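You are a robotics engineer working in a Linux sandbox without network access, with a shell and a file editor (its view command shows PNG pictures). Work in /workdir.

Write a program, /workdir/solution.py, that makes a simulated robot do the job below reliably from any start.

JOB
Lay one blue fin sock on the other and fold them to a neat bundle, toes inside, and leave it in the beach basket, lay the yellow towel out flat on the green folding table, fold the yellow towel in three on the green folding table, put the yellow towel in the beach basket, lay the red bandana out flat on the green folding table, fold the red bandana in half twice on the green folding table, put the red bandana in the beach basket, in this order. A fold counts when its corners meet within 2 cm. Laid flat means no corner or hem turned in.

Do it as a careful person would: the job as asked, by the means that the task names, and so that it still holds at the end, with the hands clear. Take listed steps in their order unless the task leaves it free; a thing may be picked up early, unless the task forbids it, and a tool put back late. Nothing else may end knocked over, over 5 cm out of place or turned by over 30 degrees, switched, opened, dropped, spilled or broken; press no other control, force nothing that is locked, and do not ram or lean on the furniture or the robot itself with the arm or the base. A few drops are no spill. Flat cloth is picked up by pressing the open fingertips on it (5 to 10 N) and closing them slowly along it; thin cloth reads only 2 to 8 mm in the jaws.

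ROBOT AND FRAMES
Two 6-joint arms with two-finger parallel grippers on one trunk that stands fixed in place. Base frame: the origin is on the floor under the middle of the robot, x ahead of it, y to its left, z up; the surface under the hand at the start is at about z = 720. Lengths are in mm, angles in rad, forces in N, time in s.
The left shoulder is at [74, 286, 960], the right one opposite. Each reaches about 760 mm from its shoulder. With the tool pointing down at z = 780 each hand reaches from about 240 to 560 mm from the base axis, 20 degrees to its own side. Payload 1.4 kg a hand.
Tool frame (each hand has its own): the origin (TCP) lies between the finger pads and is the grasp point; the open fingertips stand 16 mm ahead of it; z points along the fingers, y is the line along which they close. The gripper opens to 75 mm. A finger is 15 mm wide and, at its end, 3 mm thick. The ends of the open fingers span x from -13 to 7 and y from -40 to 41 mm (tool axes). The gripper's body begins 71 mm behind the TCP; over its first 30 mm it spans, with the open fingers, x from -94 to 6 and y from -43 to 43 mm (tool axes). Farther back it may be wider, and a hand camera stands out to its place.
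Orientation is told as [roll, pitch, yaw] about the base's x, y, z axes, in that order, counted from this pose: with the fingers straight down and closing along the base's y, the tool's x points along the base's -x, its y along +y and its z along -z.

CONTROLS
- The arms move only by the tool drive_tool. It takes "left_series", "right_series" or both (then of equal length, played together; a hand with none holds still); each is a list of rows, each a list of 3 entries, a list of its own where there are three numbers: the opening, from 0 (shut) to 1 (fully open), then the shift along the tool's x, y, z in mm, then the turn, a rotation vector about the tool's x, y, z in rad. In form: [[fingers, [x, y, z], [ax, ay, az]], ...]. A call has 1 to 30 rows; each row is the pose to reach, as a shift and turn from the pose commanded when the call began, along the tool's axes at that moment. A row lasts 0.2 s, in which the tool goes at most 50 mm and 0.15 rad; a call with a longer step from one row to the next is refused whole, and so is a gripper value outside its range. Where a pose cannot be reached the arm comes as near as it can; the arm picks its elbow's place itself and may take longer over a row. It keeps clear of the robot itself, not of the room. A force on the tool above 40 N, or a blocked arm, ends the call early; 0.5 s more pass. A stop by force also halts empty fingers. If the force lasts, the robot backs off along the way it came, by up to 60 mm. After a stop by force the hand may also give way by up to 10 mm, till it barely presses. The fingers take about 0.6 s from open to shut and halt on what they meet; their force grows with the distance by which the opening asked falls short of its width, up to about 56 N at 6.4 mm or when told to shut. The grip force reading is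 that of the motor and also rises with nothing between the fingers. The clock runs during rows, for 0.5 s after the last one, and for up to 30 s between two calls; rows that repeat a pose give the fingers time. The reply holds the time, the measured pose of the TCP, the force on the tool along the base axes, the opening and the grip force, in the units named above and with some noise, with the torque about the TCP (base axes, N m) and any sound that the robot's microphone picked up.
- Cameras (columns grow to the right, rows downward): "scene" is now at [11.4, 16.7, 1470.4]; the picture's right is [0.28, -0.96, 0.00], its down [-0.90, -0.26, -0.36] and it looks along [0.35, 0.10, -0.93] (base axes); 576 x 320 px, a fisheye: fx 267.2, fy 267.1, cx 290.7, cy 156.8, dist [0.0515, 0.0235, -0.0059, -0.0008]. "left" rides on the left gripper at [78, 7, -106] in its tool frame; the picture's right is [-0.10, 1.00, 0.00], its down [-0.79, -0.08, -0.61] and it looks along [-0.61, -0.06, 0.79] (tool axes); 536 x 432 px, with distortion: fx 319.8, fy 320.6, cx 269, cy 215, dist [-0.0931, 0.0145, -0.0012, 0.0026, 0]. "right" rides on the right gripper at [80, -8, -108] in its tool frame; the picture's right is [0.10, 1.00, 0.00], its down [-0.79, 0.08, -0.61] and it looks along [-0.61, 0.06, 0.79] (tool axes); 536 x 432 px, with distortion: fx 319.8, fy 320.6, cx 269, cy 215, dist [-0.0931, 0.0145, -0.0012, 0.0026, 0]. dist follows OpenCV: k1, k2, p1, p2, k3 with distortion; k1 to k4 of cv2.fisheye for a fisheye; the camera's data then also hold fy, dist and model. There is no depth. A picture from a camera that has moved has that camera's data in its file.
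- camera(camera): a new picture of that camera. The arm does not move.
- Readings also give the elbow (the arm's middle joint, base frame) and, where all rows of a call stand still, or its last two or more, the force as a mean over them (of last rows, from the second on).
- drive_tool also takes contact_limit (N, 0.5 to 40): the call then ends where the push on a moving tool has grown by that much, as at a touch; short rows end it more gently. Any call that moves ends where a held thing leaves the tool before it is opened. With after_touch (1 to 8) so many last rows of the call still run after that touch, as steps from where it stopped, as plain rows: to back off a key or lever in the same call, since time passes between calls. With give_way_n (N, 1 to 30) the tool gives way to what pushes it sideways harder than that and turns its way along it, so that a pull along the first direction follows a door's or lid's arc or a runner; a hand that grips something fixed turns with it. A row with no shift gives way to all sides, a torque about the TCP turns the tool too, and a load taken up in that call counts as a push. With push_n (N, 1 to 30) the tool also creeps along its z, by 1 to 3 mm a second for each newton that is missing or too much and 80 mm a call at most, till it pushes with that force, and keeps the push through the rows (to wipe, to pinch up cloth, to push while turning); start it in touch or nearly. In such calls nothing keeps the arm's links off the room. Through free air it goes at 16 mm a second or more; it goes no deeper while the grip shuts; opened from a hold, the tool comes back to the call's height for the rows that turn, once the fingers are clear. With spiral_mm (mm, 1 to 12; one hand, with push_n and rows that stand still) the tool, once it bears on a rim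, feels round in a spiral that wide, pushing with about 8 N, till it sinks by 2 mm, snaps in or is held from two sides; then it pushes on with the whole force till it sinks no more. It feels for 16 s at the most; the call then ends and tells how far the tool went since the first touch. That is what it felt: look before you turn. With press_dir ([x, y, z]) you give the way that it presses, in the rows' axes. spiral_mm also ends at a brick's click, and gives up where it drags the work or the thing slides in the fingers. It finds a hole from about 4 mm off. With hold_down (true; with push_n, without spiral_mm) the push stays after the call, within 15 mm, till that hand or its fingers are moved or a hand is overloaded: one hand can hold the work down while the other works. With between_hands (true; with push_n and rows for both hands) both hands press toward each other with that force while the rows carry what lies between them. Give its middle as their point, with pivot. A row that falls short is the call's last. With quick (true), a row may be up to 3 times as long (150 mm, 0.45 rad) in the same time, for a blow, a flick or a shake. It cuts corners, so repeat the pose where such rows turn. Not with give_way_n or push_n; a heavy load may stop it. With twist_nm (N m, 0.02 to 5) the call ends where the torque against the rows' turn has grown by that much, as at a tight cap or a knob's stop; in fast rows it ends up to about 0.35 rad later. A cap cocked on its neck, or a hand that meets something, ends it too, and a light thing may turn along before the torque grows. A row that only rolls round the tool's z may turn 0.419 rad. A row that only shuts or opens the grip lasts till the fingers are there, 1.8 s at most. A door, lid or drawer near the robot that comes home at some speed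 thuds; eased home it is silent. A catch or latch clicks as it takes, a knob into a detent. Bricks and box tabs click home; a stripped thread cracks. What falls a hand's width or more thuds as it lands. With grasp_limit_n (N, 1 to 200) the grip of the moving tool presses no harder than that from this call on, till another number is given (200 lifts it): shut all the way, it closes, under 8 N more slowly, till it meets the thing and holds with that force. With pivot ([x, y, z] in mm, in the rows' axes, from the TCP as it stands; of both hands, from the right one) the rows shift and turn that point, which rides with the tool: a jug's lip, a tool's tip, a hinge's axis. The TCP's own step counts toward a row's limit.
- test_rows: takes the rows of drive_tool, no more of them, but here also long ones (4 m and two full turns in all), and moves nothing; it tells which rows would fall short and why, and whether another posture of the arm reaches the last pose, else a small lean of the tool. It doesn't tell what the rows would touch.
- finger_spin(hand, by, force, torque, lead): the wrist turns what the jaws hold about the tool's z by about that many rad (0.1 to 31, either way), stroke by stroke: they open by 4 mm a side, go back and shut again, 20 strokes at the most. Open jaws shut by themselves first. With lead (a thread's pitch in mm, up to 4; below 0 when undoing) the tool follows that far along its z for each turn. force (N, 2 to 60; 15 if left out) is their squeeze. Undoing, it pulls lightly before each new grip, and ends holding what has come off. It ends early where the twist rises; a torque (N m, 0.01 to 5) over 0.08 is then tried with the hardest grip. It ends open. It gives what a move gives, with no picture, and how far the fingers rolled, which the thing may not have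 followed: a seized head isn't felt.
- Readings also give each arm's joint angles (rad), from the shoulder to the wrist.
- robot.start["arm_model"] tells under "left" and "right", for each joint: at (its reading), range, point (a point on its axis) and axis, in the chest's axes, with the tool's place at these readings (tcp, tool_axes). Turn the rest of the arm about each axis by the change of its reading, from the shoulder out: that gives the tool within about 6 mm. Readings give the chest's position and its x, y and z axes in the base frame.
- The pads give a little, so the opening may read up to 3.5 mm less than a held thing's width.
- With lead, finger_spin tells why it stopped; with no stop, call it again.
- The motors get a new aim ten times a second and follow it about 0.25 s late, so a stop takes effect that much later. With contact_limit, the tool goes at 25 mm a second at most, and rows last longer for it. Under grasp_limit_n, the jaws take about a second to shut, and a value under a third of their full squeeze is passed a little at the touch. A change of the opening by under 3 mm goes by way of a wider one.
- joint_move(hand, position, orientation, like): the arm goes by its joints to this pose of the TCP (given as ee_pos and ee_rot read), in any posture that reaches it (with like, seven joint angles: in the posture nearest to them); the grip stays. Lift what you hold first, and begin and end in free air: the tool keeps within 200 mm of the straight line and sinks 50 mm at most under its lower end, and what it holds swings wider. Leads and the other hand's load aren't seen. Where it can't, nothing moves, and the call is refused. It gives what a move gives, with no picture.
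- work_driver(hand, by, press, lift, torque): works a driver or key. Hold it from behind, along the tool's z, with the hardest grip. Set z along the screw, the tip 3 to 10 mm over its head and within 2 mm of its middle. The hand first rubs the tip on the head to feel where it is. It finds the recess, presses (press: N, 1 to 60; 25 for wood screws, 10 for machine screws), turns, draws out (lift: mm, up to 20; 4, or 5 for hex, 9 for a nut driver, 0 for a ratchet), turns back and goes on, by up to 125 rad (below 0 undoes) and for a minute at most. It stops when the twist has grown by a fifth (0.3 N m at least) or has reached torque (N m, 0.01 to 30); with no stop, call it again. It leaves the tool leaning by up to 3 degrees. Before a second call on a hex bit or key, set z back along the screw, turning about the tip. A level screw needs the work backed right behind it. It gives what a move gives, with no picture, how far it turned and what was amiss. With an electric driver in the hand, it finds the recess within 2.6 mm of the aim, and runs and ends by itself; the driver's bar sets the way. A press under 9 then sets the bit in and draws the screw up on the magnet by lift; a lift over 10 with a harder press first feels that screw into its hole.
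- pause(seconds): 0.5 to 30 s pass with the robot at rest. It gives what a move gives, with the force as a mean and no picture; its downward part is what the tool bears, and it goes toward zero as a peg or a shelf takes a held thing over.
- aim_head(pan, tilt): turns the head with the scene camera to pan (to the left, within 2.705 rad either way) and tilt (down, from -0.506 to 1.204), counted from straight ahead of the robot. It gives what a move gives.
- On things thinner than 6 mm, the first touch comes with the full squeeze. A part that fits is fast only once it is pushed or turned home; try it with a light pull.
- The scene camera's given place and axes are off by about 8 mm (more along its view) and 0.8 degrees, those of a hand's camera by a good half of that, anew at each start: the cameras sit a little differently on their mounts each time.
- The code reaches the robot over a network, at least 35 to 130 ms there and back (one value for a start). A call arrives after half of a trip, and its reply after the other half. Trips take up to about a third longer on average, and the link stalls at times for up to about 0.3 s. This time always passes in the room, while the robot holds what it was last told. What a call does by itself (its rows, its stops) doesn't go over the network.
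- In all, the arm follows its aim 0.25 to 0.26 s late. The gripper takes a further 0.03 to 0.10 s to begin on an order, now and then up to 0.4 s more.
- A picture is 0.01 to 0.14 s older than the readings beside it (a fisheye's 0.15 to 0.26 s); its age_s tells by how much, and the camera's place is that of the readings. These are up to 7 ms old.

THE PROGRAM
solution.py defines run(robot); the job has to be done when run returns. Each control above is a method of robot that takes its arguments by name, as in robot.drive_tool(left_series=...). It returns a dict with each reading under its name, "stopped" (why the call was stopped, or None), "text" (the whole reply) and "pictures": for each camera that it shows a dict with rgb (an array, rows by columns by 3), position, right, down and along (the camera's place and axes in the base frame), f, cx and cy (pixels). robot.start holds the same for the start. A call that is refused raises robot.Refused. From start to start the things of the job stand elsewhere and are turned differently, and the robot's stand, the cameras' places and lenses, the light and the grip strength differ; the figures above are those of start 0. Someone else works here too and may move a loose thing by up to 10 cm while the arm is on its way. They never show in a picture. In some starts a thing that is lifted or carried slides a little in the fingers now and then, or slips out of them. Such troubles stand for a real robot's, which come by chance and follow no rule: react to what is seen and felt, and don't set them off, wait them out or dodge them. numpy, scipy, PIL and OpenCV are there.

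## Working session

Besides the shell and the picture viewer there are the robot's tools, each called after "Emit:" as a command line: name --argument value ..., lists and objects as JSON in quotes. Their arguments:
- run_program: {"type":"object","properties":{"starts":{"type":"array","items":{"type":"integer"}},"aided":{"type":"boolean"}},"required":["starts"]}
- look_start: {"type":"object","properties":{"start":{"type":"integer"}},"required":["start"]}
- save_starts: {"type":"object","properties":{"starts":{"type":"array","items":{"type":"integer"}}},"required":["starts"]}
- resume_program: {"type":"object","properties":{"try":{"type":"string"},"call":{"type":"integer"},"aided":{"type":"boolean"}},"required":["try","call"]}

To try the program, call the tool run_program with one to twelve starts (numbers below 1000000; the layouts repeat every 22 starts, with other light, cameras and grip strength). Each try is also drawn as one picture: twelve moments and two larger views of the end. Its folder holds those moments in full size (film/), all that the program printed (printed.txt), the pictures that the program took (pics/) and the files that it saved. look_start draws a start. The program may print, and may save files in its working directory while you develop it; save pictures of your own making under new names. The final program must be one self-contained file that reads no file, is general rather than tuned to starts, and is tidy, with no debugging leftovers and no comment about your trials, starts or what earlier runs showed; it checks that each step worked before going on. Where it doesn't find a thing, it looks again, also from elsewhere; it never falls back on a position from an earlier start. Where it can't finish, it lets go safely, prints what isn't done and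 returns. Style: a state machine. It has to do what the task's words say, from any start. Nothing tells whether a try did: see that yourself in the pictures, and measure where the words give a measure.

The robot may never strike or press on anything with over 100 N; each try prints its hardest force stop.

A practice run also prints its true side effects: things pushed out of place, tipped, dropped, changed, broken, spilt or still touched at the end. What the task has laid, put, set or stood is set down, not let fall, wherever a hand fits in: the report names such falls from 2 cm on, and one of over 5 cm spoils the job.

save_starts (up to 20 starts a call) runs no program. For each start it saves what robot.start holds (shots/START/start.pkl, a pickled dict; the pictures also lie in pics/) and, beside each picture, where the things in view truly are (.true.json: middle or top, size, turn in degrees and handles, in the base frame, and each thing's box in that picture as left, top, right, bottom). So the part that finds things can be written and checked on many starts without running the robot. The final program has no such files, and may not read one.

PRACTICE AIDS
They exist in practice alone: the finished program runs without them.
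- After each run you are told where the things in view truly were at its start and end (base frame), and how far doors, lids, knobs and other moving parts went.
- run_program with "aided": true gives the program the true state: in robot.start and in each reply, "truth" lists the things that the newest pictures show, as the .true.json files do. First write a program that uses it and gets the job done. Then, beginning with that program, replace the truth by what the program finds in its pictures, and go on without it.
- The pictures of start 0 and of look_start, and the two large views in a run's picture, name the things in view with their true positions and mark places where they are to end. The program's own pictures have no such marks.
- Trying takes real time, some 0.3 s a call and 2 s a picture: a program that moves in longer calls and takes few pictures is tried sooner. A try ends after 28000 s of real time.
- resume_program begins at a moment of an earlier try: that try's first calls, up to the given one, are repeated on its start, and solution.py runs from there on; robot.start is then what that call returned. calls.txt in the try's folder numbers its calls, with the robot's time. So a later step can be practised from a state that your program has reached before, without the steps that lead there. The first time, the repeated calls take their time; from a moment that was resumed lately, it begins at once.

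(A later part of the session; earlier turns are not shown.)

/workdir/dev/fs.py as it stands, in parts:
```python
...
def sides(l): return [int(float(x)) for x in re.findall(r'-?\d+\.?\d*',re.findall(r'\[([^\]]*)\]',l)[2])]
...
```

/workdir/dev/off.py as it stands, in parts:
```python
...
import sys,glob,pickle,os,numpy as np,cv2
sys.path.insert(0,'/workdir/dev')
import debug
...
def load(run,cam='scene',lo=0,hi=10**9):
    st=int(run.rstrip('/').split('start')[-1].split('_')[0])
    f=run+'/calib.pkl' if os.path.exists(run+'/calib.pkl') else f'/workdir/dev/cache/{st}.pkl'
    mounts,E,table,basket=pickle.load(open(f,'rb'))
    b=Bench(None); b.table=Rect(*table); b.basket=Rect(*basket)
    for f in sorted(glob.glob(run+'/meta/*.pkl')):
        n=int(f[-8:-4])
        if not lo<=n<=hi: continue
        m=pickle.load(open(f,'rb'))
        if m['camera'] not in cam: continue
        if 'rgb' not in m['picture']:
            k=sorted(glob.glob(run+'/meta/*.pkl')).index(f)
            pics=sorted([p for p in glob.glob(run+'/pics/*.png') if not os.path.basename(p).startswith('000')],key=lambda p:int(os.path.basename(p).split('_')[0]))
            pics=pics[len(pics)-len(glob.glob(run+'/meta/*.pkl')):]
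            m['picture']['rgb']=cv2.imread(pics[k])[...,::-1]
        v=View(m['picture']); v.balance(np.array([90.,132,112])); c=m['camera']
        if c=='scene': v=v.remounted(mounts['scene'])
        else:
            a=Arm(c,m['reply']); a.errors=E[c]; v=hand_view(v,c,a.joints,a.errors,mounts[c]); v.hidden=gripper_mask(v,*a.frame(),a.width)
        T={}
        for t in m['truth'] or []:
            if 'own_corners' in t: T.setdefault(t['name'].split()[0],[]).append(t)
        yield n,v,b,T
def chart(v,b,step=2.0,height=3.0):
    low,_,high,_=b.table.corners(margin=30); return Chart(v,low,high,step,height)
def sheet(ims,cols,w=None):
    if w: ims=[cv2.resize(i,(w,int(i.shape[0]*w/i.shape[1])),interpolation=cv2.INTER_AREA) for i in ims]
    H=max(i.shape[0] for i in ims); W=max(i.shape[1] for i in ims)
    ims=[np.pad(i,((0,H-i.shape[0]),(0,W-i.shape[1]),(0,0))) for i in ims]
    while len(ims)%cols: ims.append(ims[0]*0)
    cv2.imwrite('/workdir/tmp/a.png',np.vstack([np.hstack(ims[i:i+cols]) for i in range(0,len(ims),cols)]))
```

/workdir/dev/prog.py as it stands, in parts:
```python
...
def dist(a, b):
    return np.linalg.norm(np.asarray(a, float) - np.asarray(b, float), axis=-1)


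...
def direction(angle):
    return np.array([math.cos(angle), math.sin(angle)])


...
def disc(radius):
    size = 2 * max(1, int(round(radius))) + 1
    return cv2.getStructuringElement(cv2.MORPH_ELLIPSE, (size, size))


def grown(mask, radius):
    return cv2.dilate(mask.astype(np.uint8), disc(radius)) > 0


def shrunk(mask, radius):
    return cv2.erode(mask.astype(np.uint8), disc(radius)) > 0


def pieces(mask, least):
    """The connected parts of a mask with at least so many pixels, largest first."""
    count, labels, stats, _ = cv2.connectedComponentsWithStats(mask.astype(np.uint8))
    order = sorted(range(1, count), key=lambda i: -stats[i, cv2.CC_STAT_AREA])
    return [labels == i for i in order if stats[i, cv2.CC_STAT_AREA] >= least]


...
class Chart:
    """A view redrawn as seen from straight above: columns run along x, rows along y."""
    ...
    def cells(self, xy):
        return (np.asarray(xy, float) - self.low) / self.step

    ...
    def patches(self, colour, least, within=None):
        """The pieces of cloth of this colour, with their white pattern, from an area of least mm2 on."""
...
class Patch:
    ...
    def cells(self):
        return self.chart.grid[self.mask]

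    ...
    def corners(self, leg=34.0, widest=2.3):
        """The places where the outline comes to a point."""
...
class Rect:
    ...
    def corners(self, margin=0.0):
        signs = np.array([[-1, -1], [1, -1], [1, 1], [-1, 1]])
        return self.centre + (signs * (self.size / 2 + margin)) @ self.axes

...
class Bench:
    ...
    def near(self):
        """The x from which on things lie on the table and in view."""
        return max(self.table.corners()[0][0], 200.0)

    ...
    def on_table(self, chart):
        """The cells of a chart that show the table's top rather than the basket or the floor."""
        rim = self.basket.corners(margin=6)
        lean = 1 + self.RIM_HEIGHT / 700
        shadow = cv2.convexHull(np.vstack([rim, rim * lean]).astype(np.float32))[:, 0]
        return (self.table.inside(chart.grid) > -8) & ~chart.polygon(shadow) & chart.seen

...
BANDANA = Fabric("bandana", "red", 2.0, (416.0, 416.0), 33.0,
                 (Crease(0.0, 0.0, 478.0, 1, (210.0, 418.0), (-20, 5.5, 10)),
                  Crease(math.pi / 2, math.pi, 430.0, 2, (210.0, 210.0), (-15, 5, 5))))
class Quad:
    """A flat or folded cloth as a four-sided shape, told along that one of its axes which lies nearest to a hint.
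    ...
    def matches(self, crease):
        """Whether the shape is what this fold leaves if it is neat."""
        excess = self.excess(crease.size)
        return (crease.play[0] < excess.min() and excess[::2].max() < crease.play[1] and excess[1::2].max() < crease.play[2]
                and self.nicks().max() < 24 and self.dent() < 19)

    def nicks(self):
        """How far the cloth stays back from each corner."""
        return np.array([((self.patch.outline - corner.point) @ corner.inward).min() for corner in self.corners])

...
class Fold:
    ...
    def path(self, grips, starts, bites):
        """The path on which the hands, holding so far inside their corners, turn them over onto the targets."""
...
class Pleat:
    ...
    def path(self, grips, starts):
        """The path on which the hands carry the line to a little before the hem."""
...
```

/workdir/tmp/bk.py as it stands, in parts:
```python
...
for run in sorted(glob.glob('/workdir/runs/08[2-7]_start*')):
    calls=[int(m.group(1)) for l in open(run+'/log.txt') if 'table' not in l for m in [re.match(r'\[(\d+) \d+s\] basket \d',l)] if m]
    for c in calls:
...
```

View /workdir/tmp/a.png

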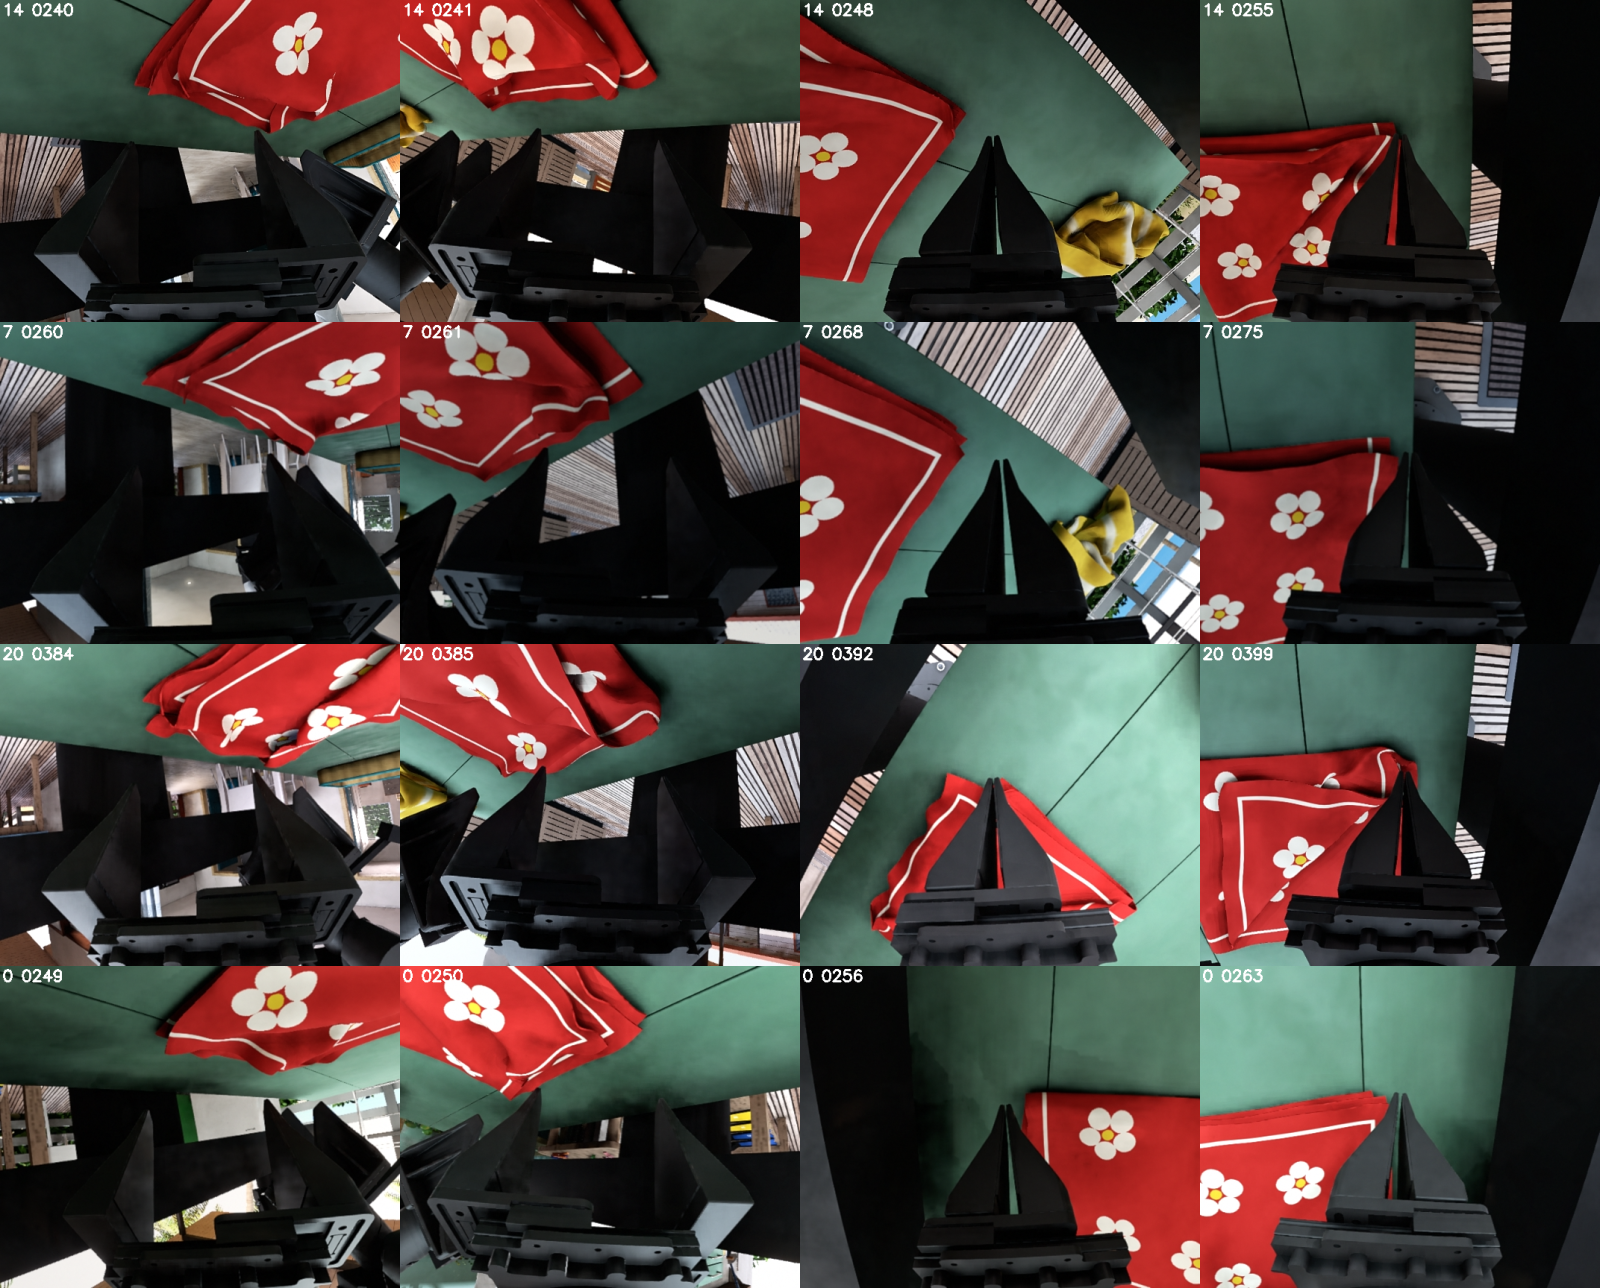

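```bash
cd /workdir; cat > tmp/bl.py <<'E'
import sys,re; sys.path.insert(0,'/workdir/dev')
from off import *
D=[]
for run in sorted(glob.glob('/workdir/runs/0[78]*_start*')):
    if not os.path.exists(run+'/log.txt'): continue
    calls=[]
    for l in open(run+'/log.txt'):
        m=re.match(r'\[(\d+) \d+s\] QUAD 1 \[[^\]]*\] \S+ \[([^\]]*)\]',l)
        if m and max(map(float,m.group(2).split()))<235: calls.append(int(m.group(1)))
    for c in calls:
        try: L=list(load(run,('scene',),c-10,c))
        except Exception as e: print(run,e); continue
        if not L: continue
        n,v,b,T=([l for l in L if l[0]==c] if len(L)<3 else L)[0]
        ch=chart(v,b); p=ch.patches('red',3000,b.on_table(ch))[0]
        C=np.array(T['red'][0]['own_corners']); D.append((run[-11:],c,v,p.centre,C))
pickle.dump(D,open('tmp/bl.pkl','wb')); ims=[]
for run,c,v,cen,C in D:
    ch=Chart(v,cen-130,cen+130,1.0,8.0); im=np.uint8(np.clip(ch.image[...,::-1]*130,0,255)).copy()
    for p in ch.cells(C[:,:2]): cv2.circle(im,tuple(int(x) for x in p),2,(255,255,0),-1)
    cv2.putText(im,f'{run[-11:]} {c} {dist(C[:,None,:2],C[:,:2]).max():.0f} {dist(C[:,None],C).max():.0f}',(2,12),0,0.45,(255,255,255),1); ims.append(im)
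print(len(ims)); sheet(ims[-42:],7)
E
python3 tmp/bl.py
```

```text
36
```

View /workdir/tmp/a.png

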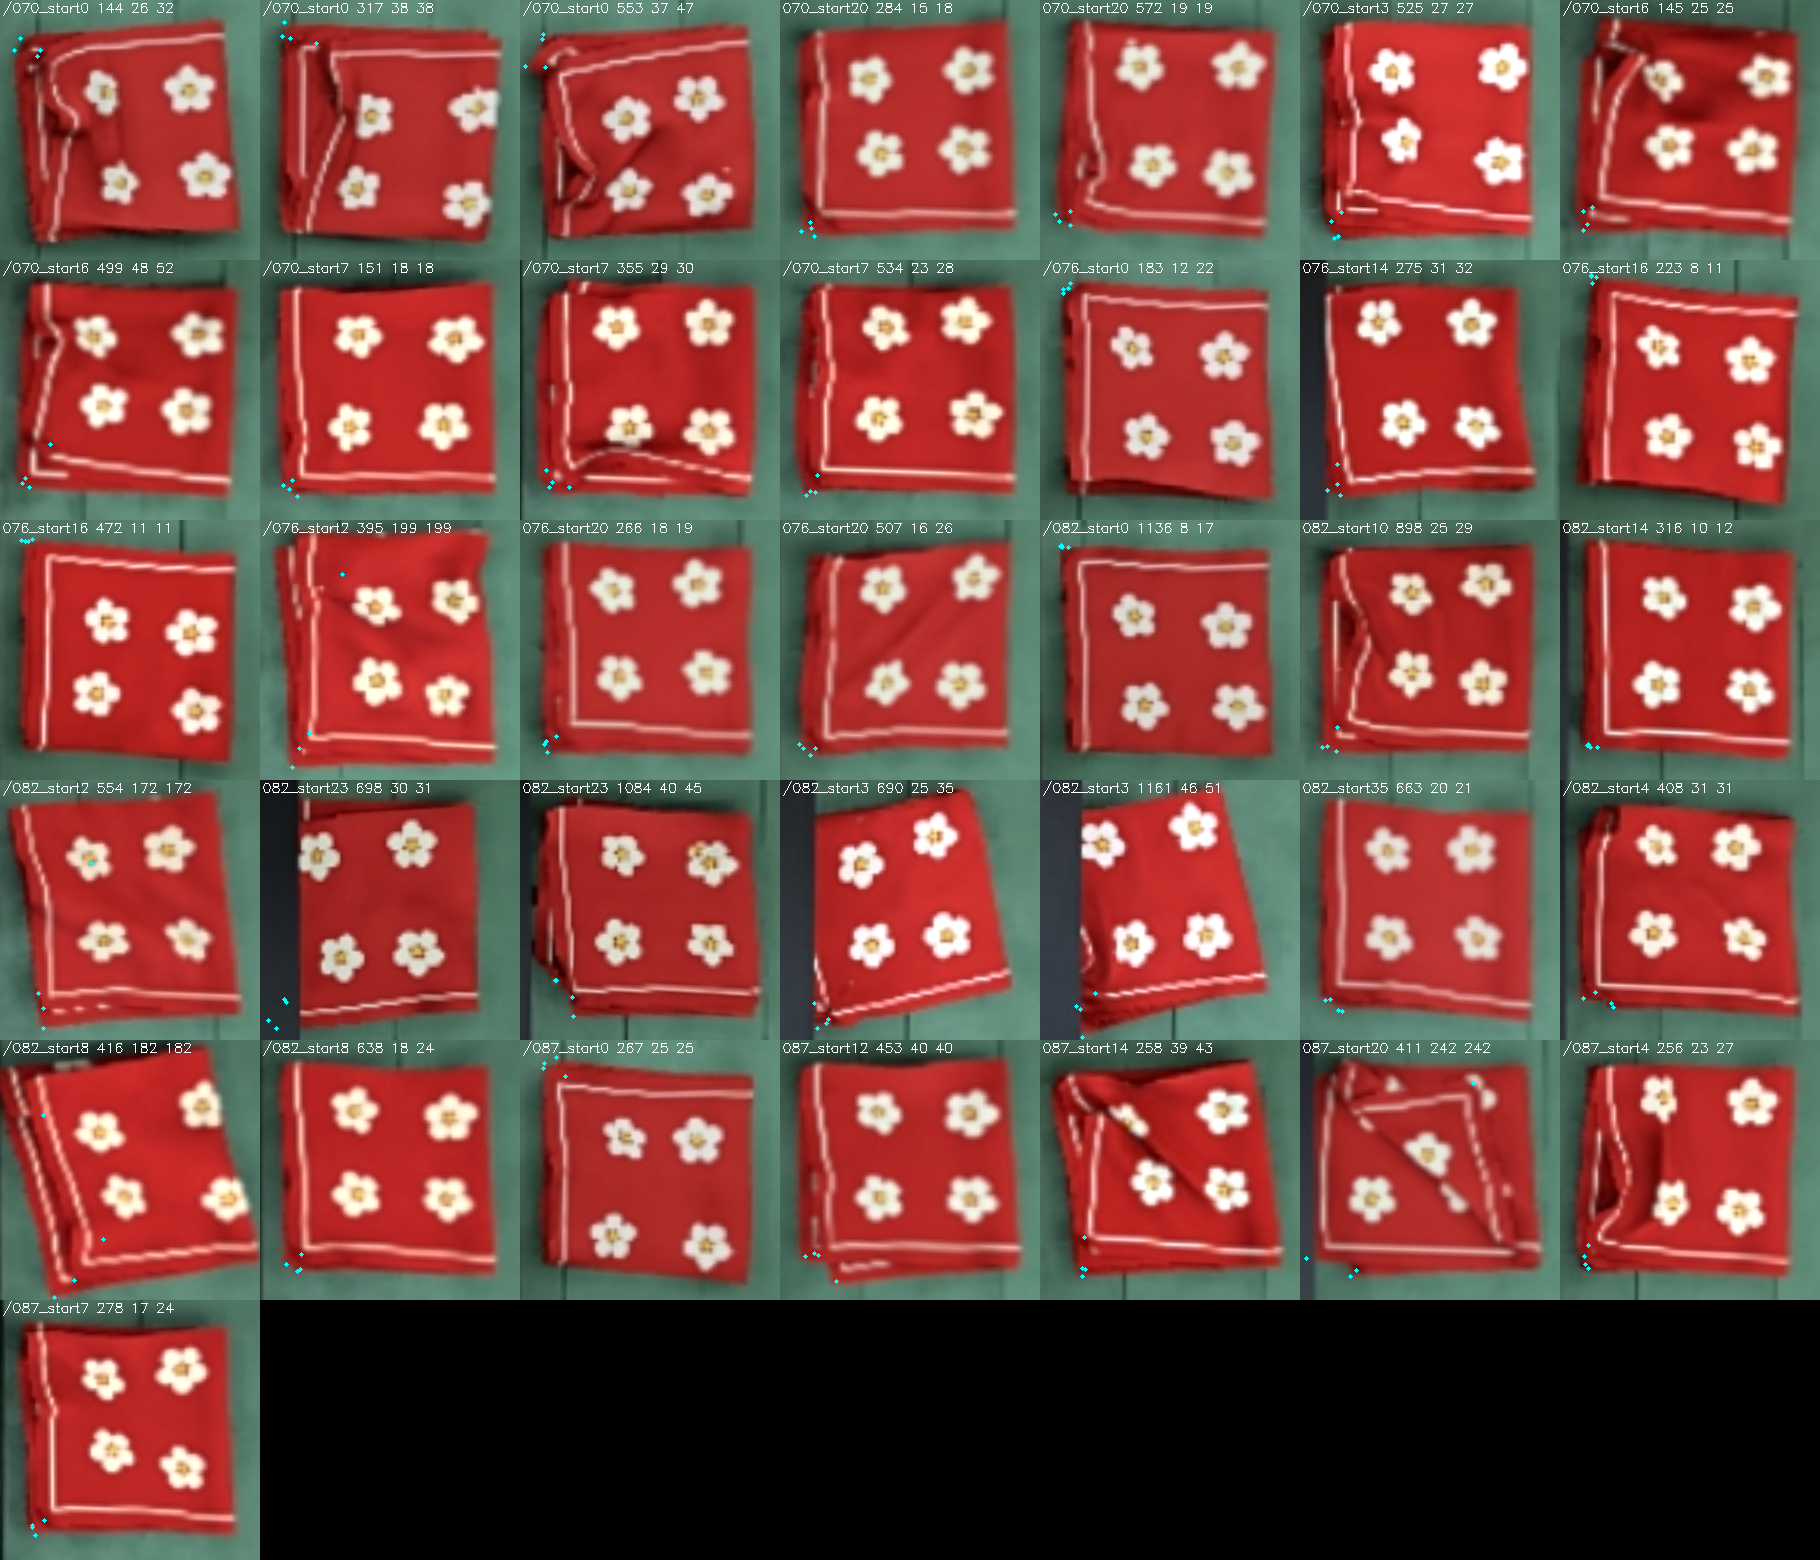

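```bash
cd /workdir; cat > tmp/bl2.py <<'E'
import sys,re; sys.path.insert(0,'/workdir/dev')
from off import *
D=pickle.load(open('tmp/bl.pkl','rb')); R=[]; ims=[]
for run,c,v,cen,C in D:
    ch=Chart(v,cen-180,cen+180,2.0,3.0); p=ch.patches('red',3000)[0]; q=Quad(p,direction(math.pi))
    i=dist(q.points,np.median(C,0)[:2]).argmin(); k=q.corners[i]
    pale=ch.image.min(-1)/(ch.image.max(-1)+0.05)
    inner=shrunk(p.mask,2)
    base=np.median(pale[inner])
    flowers=grown(shrunk(ndimage.binary_fill_holes((pale>base+0.3)&inner),2),8)
    ridge=cv2.morphologyEx(pale,cv2.MORPH_TOPHAT,disc(3))
    line=(ridge>0.13)&inner&~flowers
    line=sum(pieces(line,4),np.zeros_like(line,int))>0
    d=np.sort((ch.grid[line]-k.point)@k.sides.T,1); near=d[d[:,1]<70]
    sp=dist(C[:,None,:2],C[:,:2]).max()
    diag=abs(dist(q.points[0],q.points[2])-dist(q.points[1],q.points[3]))
    R.append((sp,f'{run} {c} sp {sp:.0f} ok {int(q.matches(BANDANA.creases[1]))} sides {q.sides.round()} diag {diag:.0f} nick {q.nicks()[i]:.0f} near {np.percentile(near[:,0],[5,50,95]).round() if len(near) else 0} n {len(near)} all95 {np.percentile(d[:,0],95):.0f} stray {(d[:,0]>50).sum()}'))
for r in sorted(R): print(r[1])
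E
python3 tmp/bl2.py
```

```text
/082_start0 1136 sp 8 ok 1 sides [204. 201. 206. 204.] diag 6 nick 1 near [10. 16. 20.] n 193 all95 24 stray 0
076_start16 223 sp 8 ok 1 sides [206. 203. 205. 204.] diag 5 nick 1 near [11. 19. 27.] n 192 all95 29 stray 0
082_start14 316 sp 10 ok 1 sides [209. 204. 207. 203.] diag 9 nick 3 near [11. 19. 25.] n 210 all95 23 stray 0
076_start16 472 sp 11 ok 1 sides [210. 205. 212. 206.] diag 8 nick 2 near [11. 20. 28.] n 193 all95 30 stray 0
/076_start0 183 sp 12 ok 1 sides [206. 208. 204. 208.] diag 10 nick 7 near [10. 18. 26.] n 211 all95 26 stray 0
070_start20 284 sp 15 ok 1 sides [212. 204. 211. 207.] diag 1 nick 3 near [13. 19. 24.] n 189 all95 25 stray 0
076_start20 507 sp 16 ok 1 sides [206. 198. 203. 202.] diag 14 nick 5 near [14. 20. 28.] n 185 all95 32 stray 0
/087_start7 278 sp 17 ok 1 sides [206. 206. 207. 205.] diag 10 nick 3 near [20. 23. 27.] n 186 all95 27 stray 0
/070_start7 151 sp 18 ok 0 sides [215. 206. 215. 209.] diag 0 nick 8 near [14. 20. 26.] n 193 all95 23 stray 0
/082_start8 638 sp 18 ok 1 sides [211. 206. 209. 204.] diag 12 nick 4 near [18. 22. 26.] n 175 all95 24 stray 0
076_start20 266 sp 18 ok 1 sides [208. 210. 206. 206.] diag 2 nick 8 near [26. 30. 34.] n 163 all95 32 stray 0
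070_start20 572 sp 19 ok 1 sides [210. 206. 208. 206.] diag 3 nick 9 near [18. 25. 44.] n 194 all95 41 stray 0
082_start35 663 sp 20 ok 1 sides [213. 204. 210. 206.] diag 11 nick 8 near [17. 21. 25.] n 190 all95 24 stray 0
/070_start7 534 sp 23 ok 0 sides [220. 204. 215. 205.] diag 1 nick 5 near [16. 24. 31.] n 193 all95 33 stray 0
/087_start4 256 sp 23 ok 1 sides [214. 205. 210. 208.] diag 4 nick 5 near [12. 24. 40.] n 205 all95 46 stray 10
/070_start6 145 sp 25 ok 0 sides [216. 210. 215. 204.] diag 1 nick 4 near [10. 24. 33.] n 254 all95 40 stray 1
/087_start0 267 sp 25 ok 1 sides [210. 202. 209. 204.] diag 9 nick 4 near [12. 20. 27.] n 204 all95 29 stray 0
082_start10 898 sp 25 ok 1 sides [209. 204. 210. 202.] diag 1 nick 3 near [12. 26. 33.] n 205 all95 41 stray 0
/082_start3 690 sp 25 ok 0 sides [192. 209. 176. 208.] diag 12 nick -1 near [-0. 11. 16.] n 170 all95 22 stray 0
/070_start0 144 sp 26 ok 1 sides [207. 203. 210. 208.] diag 2 nick 9 near [13. 21. 39.] n 235 all95 48 stray 38
/070_start3 525 sp 27 ok 0 sides [209. 216. 208. 212.] diag 0 nick 10 near [14. 28. 42.] n 214 all95 40 stray 0
/070_start7 355 sp 29 ok 0 sides [217. 210. 216. 210.] diag 0 nick 10 near [14. 26. 40.] n 212 all95 40 stray 0
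082_start23 698 sp 30 ok 0 sides [175. 220. 176. 207.] diag 7 nick -3 near [ 6. 12. 16.] n 129 all95 28 stray 0
076_start14 275 sp 31 ok 0 sides [200. 208. 189. 201.] diag 5 nick 2 near [11. 15. 20.] n 222 all95 21 stray 0
/082_start4 408 sp 31 ok 0 sides [216. 200. 212. 196.] diag 12 nick 6 near [14. 18. 22.] n 194 all95 26 stray 0
/070_start0 553 sp 37 ok 1 sides [213. 201. 211. 202.] diag 2 nick 6 near [12. 23. 37.] n 216 all95 38 stray 4
/070_start0 317 sp 38 ok 1 sides [210. 209. 215. 210.] diag 1 nick 4 near [17. 25. 56.] n 223 all95 58 stray 122
087_start14 258 sp 39 ok 1 sides [206. 202. 206. 204.] diag 12 nick 4 near [15. 25. 37.] n 189 all95 35 stray 0
087_start12 453 sp 40 ok 0 sides [220. 219. 212. 212.] diag 1 nick 18 near [11. 19. 40.] n 233 all95 38 stray 0
082_start23 1084 sp 40 ok 0 sides [223. 211. 210. 204.] diag 11 nick 27 near [11. 23. 37.] n 164 all95 35 stray 0
/082_start3 1161 sp 46 ok 0 sides [181. 212. 160. 210.] diag 9 nick -10 near [ 9. 25. 30.] n 116 all95 29 stray 0
/070_start6 499 sp 48 ok 1 sides [214. 207. 212. 207.] diag 0 nick 6 near [13. 21. 35.] n 180 all95 35 stray 0
/082_start2 554 sp 172 ok 0 sides [202. 224. 205. 222.] diag 13 nick 1 near [12. 18. 34.] n 193 all95 32 stray 0
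/082_start8 416 sp 182 ok 0 sides [212. 231. 211. 227.] diag 20 nick -0 near [10. 22. 49.] n 241 all95 47 stray 13
/076_start2 395 sp 199 ok 0 sides [207. 233. 206. 234.] diag 9 nick -0 near [19. 26. 33.] n 164 all95 32 stray 0
087_start20 411 sp 242 ok 0 sides [224. 208. 218. 205.] diag 7 nick 11 near [ 4. 24. 30.] n 182 all95 144 stray 439
```

```bash
cd /workdir; F=full W=200 dev/ev 087 4 "." | awk -F'[][]' '$2>=241 && $2<=256'; F=full W=200 dev/ev 087 3 "." | awk -F'[][]' '$2>=103 && $2<=108'; grep -E "^ *(247|248|249|250|251)\b" runs/087_start4/calls.txt | cut -c1-400; F=full W=200 dev/ev 087 7 "." | awk -F'[][]' '$2>=123 && $2<=127';  F=full W=200 dev/ev 087 39 "." | awk -F'[][]' '$2>=36 && $2<=41'; sed -n 200,240p src/c_rig.py
```

```text
[241] l [247.25 83.76 734.42 -2.29 0.84 0.2 23.9 ] off [-1 -1 -1] F [0.1 -0.8 -1 ] w 23.40
[241] r [260.42 -73.03 732 2.33 0.6 0 23.9 ] off [-2 0 -1] F [1 0.7 -1.1] w 23.70
[242] l [221.03 111.26 732.78 -2.29 0.82 0.07 23.9 ] off [-1 -1 -2] F [0.3 0.5 -0.7] w 23.40
[242] r [232.91 -99.25 733.19 2.33 0.59 0.1 23.9 ] off [0 2 -1] F [0.7 -0.1 -0.8] w 23.70
[243] l [247.25 83.76 779.42 -2.29 0.84 0.2 75 ] off [-2 2 -3] F [-0.3 -0.8 -0.8] w 75.10
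[243] r [260.42 -73.03 777 2.33 0.6 0 75 ] off [-1 0 -1] F [0.5 -0.4 -0.4] w 74.50
[246] FOLDED T [[-8 23 16] [-7 0 1] [-4 4 11] [-4 12 17]] top 30
[246] stroke left [221 116] [-0.69 0.72] 0 [390 -62]
[247] r [389.89 -61.8 780 -0.27 -0.34 0.2 40 ] off [-0 2 3] F [1.5 1.3 0.3] w 40.60
[248] TEXT [left hand out of reach approached as far as the arm can: row 6 row 6: the arm would meet the other arm; short by 30.0 mm and 0.035 rad]
[248] l [279.5 54.02 780 -2.38 -0.01 -0.24 2 ] off [-1 0 30] F [0.2 -0.2 0.2] w 1.60
[248] SETBACK a move fell short: out of reach
[248] STATE fold the in half again setback
[249] TEXT [right hand out of reach approached as far as the arm can: row 1 row 1: the arm would meet the other arm; short by 20.0 mm and 0.0 rad]
[249] l [290.18 441.13 935 0.55 0 0 50 ] off [-13 -386 -100] F [1 -2.3 -0.3] w 1.60
[249] r [290.18 -441.13 935 -0.55 0 0 50 ] off [97 380 -140] F [1.6 0.8 -0.7] w 40.60
[249] SETBACK a move fell short: out of reach
[249] STATE fold the in half again setback
[250] TEXT [right hand out of reach approached as far as the arm can: row 1 row 1: the arm would meet the other arm; short by 24.0 mm and 0.0 rad]
[250] l [290.18 441.13 935 0.55 0 0 50 ] off [-11 -386 -84] F [0.3 0 0.6] w 50.40
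[250] r [290.18 -441.13 935 -0.55 0 0 50 ] off [98 379 -123] F [0.5 0.7 -0.5] w 49.50
[250] SETBACK a move fell short: out of reach
[250] STATE fold the in half again setback
[251] l [290.18 441.13 935 0.55 0 0 50 ] off [3 1 0] F [-0.4 -0.5 0.1] w 50.40
[252] r [290.18 -441.13 935 -0.55 0 0 50 ] off [3 3 1] F [2.1 -1.3 0.1] w 49.50
[253] anchor left True [1.18 0.11 -0.92]
[254] anchor right True [0.69 1.27 -0.52]
[256] QUAD 1 [337 9] -3.11 [214 205 209 208] [-1 5 4 -1] 0 T [[-10 23 16] [-10 0 1] [-7 4 11] [-6 12 17]] top 30
[256] STATE fold the in half again DONE
[103] closer left [230.34 -107.84] [-2.34 -4.53]
[104] closer right [352.4 -246.42] [5.15 9.82]
[105] l [242.03 -118.44 735 -1.28 0.14 0.02 50 ] off [1 1 4] F [-0.8 1.6 0.7] w 49.50
[105] r [363.85 -222.66 735 0.27 0 0.04 50 ] off [-2 -0 3] F [0.5 -0.8 -0.7] w 49.90
[106] TEXT [left hand out of reach approached as far as the arm can: row 6 row 6: the arm would meet the other arm; short by 4.0 mm and 0.035 rad]
[106] l [233.46 -99.13 701.28 -1.28 -0.07 -0.01 50 ] off [9 -18 27] F [-1.4 0.5 6.9] w 49.40
[106] r [359.26 -224.3 712.64 0.28 -0.02 0.04 50 ] off [3 1 7] F [-0.9 -1.5 5.4] w 49.90
[106] SETBACK a move fell short: out of reach
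[106] STATE lay the towel out flat setback
[107] l [303 -85.06 742.86 -1.13 0.03 0.01 50 ] off [-7 6 -14] F [-0.2 0.6 2.8] w 49.40
[107] r [370.54 -269.32 735.07 0.12 -0.01 0.04 50 ] off [-6 4 -11] F [-0.4 -0.1 0.3] w 49.90
[108] l [290.18 441.13 935 0.55 0 0 50 ] off [-5 2 6] F [-0.2 -0.2 -0.9] w 49.30
[108] r [290.18 -441.13 935 -0.55 0 0 50 ] off [2 0 -9] F [0.2 -0.7 -0.9] w 49.90
247 422.4 s drive_tool
248 424.8 s drive_tool
249 425.7 s drive_tool
250 427.1 s drive_tool
251 430.3 s drive_tool
[124] closer right [260.1 -205.68] [-11.84 7.79]
[125] r [253.36 -182.92 732 2.12 0.6 -0.06 51 ] off [0 -1 1] F [1.2 0.6 0.8] w 51.30
[126] STOPPED stopped in row 3 right hand: the force on the tool passed its limit at 40 N the readings are from after the stop; the commanded pose is now the measured one
[126] r [247.04 -189.03 715.37 2.11 0.58 0.01 51 ] off [3 3 8] F [-0.2 -0.2 1.9] w 51.30
[126] SETBACK a move fell short: stopped in row 3 right hand: the force on the tool passed its limit at 40 N the readings are from after the stop; the commanded pose is now the measured one
[126] STATE lay the out flat setback
[127] l [269.85 154.72 734 -1.61 0 0.04 32.4 ] off [-0 -0 -2] F [0.7 -0.3 0.3] w 33
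[36] r [233.29 16.61 780 0.93 -0.3 0 70 ] off [-0 -0 2] F [-1.4 -2.7 0.9] w 69.70
[38] closer right [227.96 35.36] [-0.35 7.5 ]
[39] r [232.94 24.1 735 0.93 -0.45 -0.06 58 ] off [1 1 1] F [0.8 -0.1 0.4] w 58.30
[40] STOPPED stopped in row 5 right hand: the force on the tool passed its limit at 40 N the readings are from after the stop; the commanded pose is now the measured one
[40] r [234.48 27.05 700.88 0.93 -0.45 -0.06 58 ] off [3 2 29] F [0.8 2.3 2.4] w 58.30
[40] SETBACK a move fell short: stopped in row 5 right hand: the force on the tool passed its limit at 40 N the readings are from after the stop; the commanded pose is now the measured one
[40] STATE fold the toes in setback
[41] r [290.18 -441.13 935 -0.55 0 0 50 ] off [-2 1 -1] F [0.9 -1 -0.1] w 50.60
                self.read(self.robot.joint_move(hand=hand, position=tcp.tolist(), orientation=angles.tolist()))
                arm.anchored = True
            except self.robot.Refused:
                arm.resync(arm.pose[GAP])
            note("anchor", hand, arm.anchored, arm.tip() - arm.pose[:3])  # dbg

    def snapshot(self, camera):
        """A picture with the camera's place as the robot tells it."""
        self.rest()
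        view = View(self.robot.camera(camera=camera)["pictures"][camera])
        self.table_colours[camera] = view.balance(self.table_colours[camera])
        return view

    def look_from_head(self, pan=0.0):
        if pan != self.pan:
            self.read(self.robot.aim_head(pan=pan, tilt=HEAD_TILT))
            self.pan = pan
        view = self.snapshot("scene").remounted(self.mounts["scene"])
        layer = np.zeros(view.hidden.shape, np.uint8)
        for hand, arm in self.arms.items():
            balls = arm_balls(hand, arm.joints + arm.errors[:6] / 1000) + np.r_[arm.errors[6:], 0]
            balls[:2, 3] += arm.width / 2
            for ball, (u, v) in zip(balls, view.pixels(balls[:, :3])):
                radius = 1.15 * view.focal[0] * min(ball[3], 46) / dist(ball[:3], view.origin)
                cv2.circle(layer, (int(u), int(v)), int(radius), 1, -1)
        front = np.linspace([PLATE_FRONT + 4, -412, 895], [PLATE_FRONT + 4, 412, 895], 12)
        plate = view.pixels(np.vstack([front, front[::-1] - [200, 0, 0]]))
        cv2.fillPoly(layer, [plate[plate[:, 0] > -1e3].astype(np.int32)], 1)
        view.hidden = layer > 0
        return view

    def look_from_hand(self, hand):
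        arm = self.arms[hand]
        view = hand_view(self.snapshot(hand), hand, arm.joints, arm.errors, self.mounts[hand])
        view.hidden = gripper_mask(view, *arm.frame(), arm.width)
        return view


def gripper_mask(view, tcp, axes, width):
    """The pixels of a hand camera's picture that show its own gripper."""
    layer = np.zeros(view.hidden.shape, np.uint8)
```

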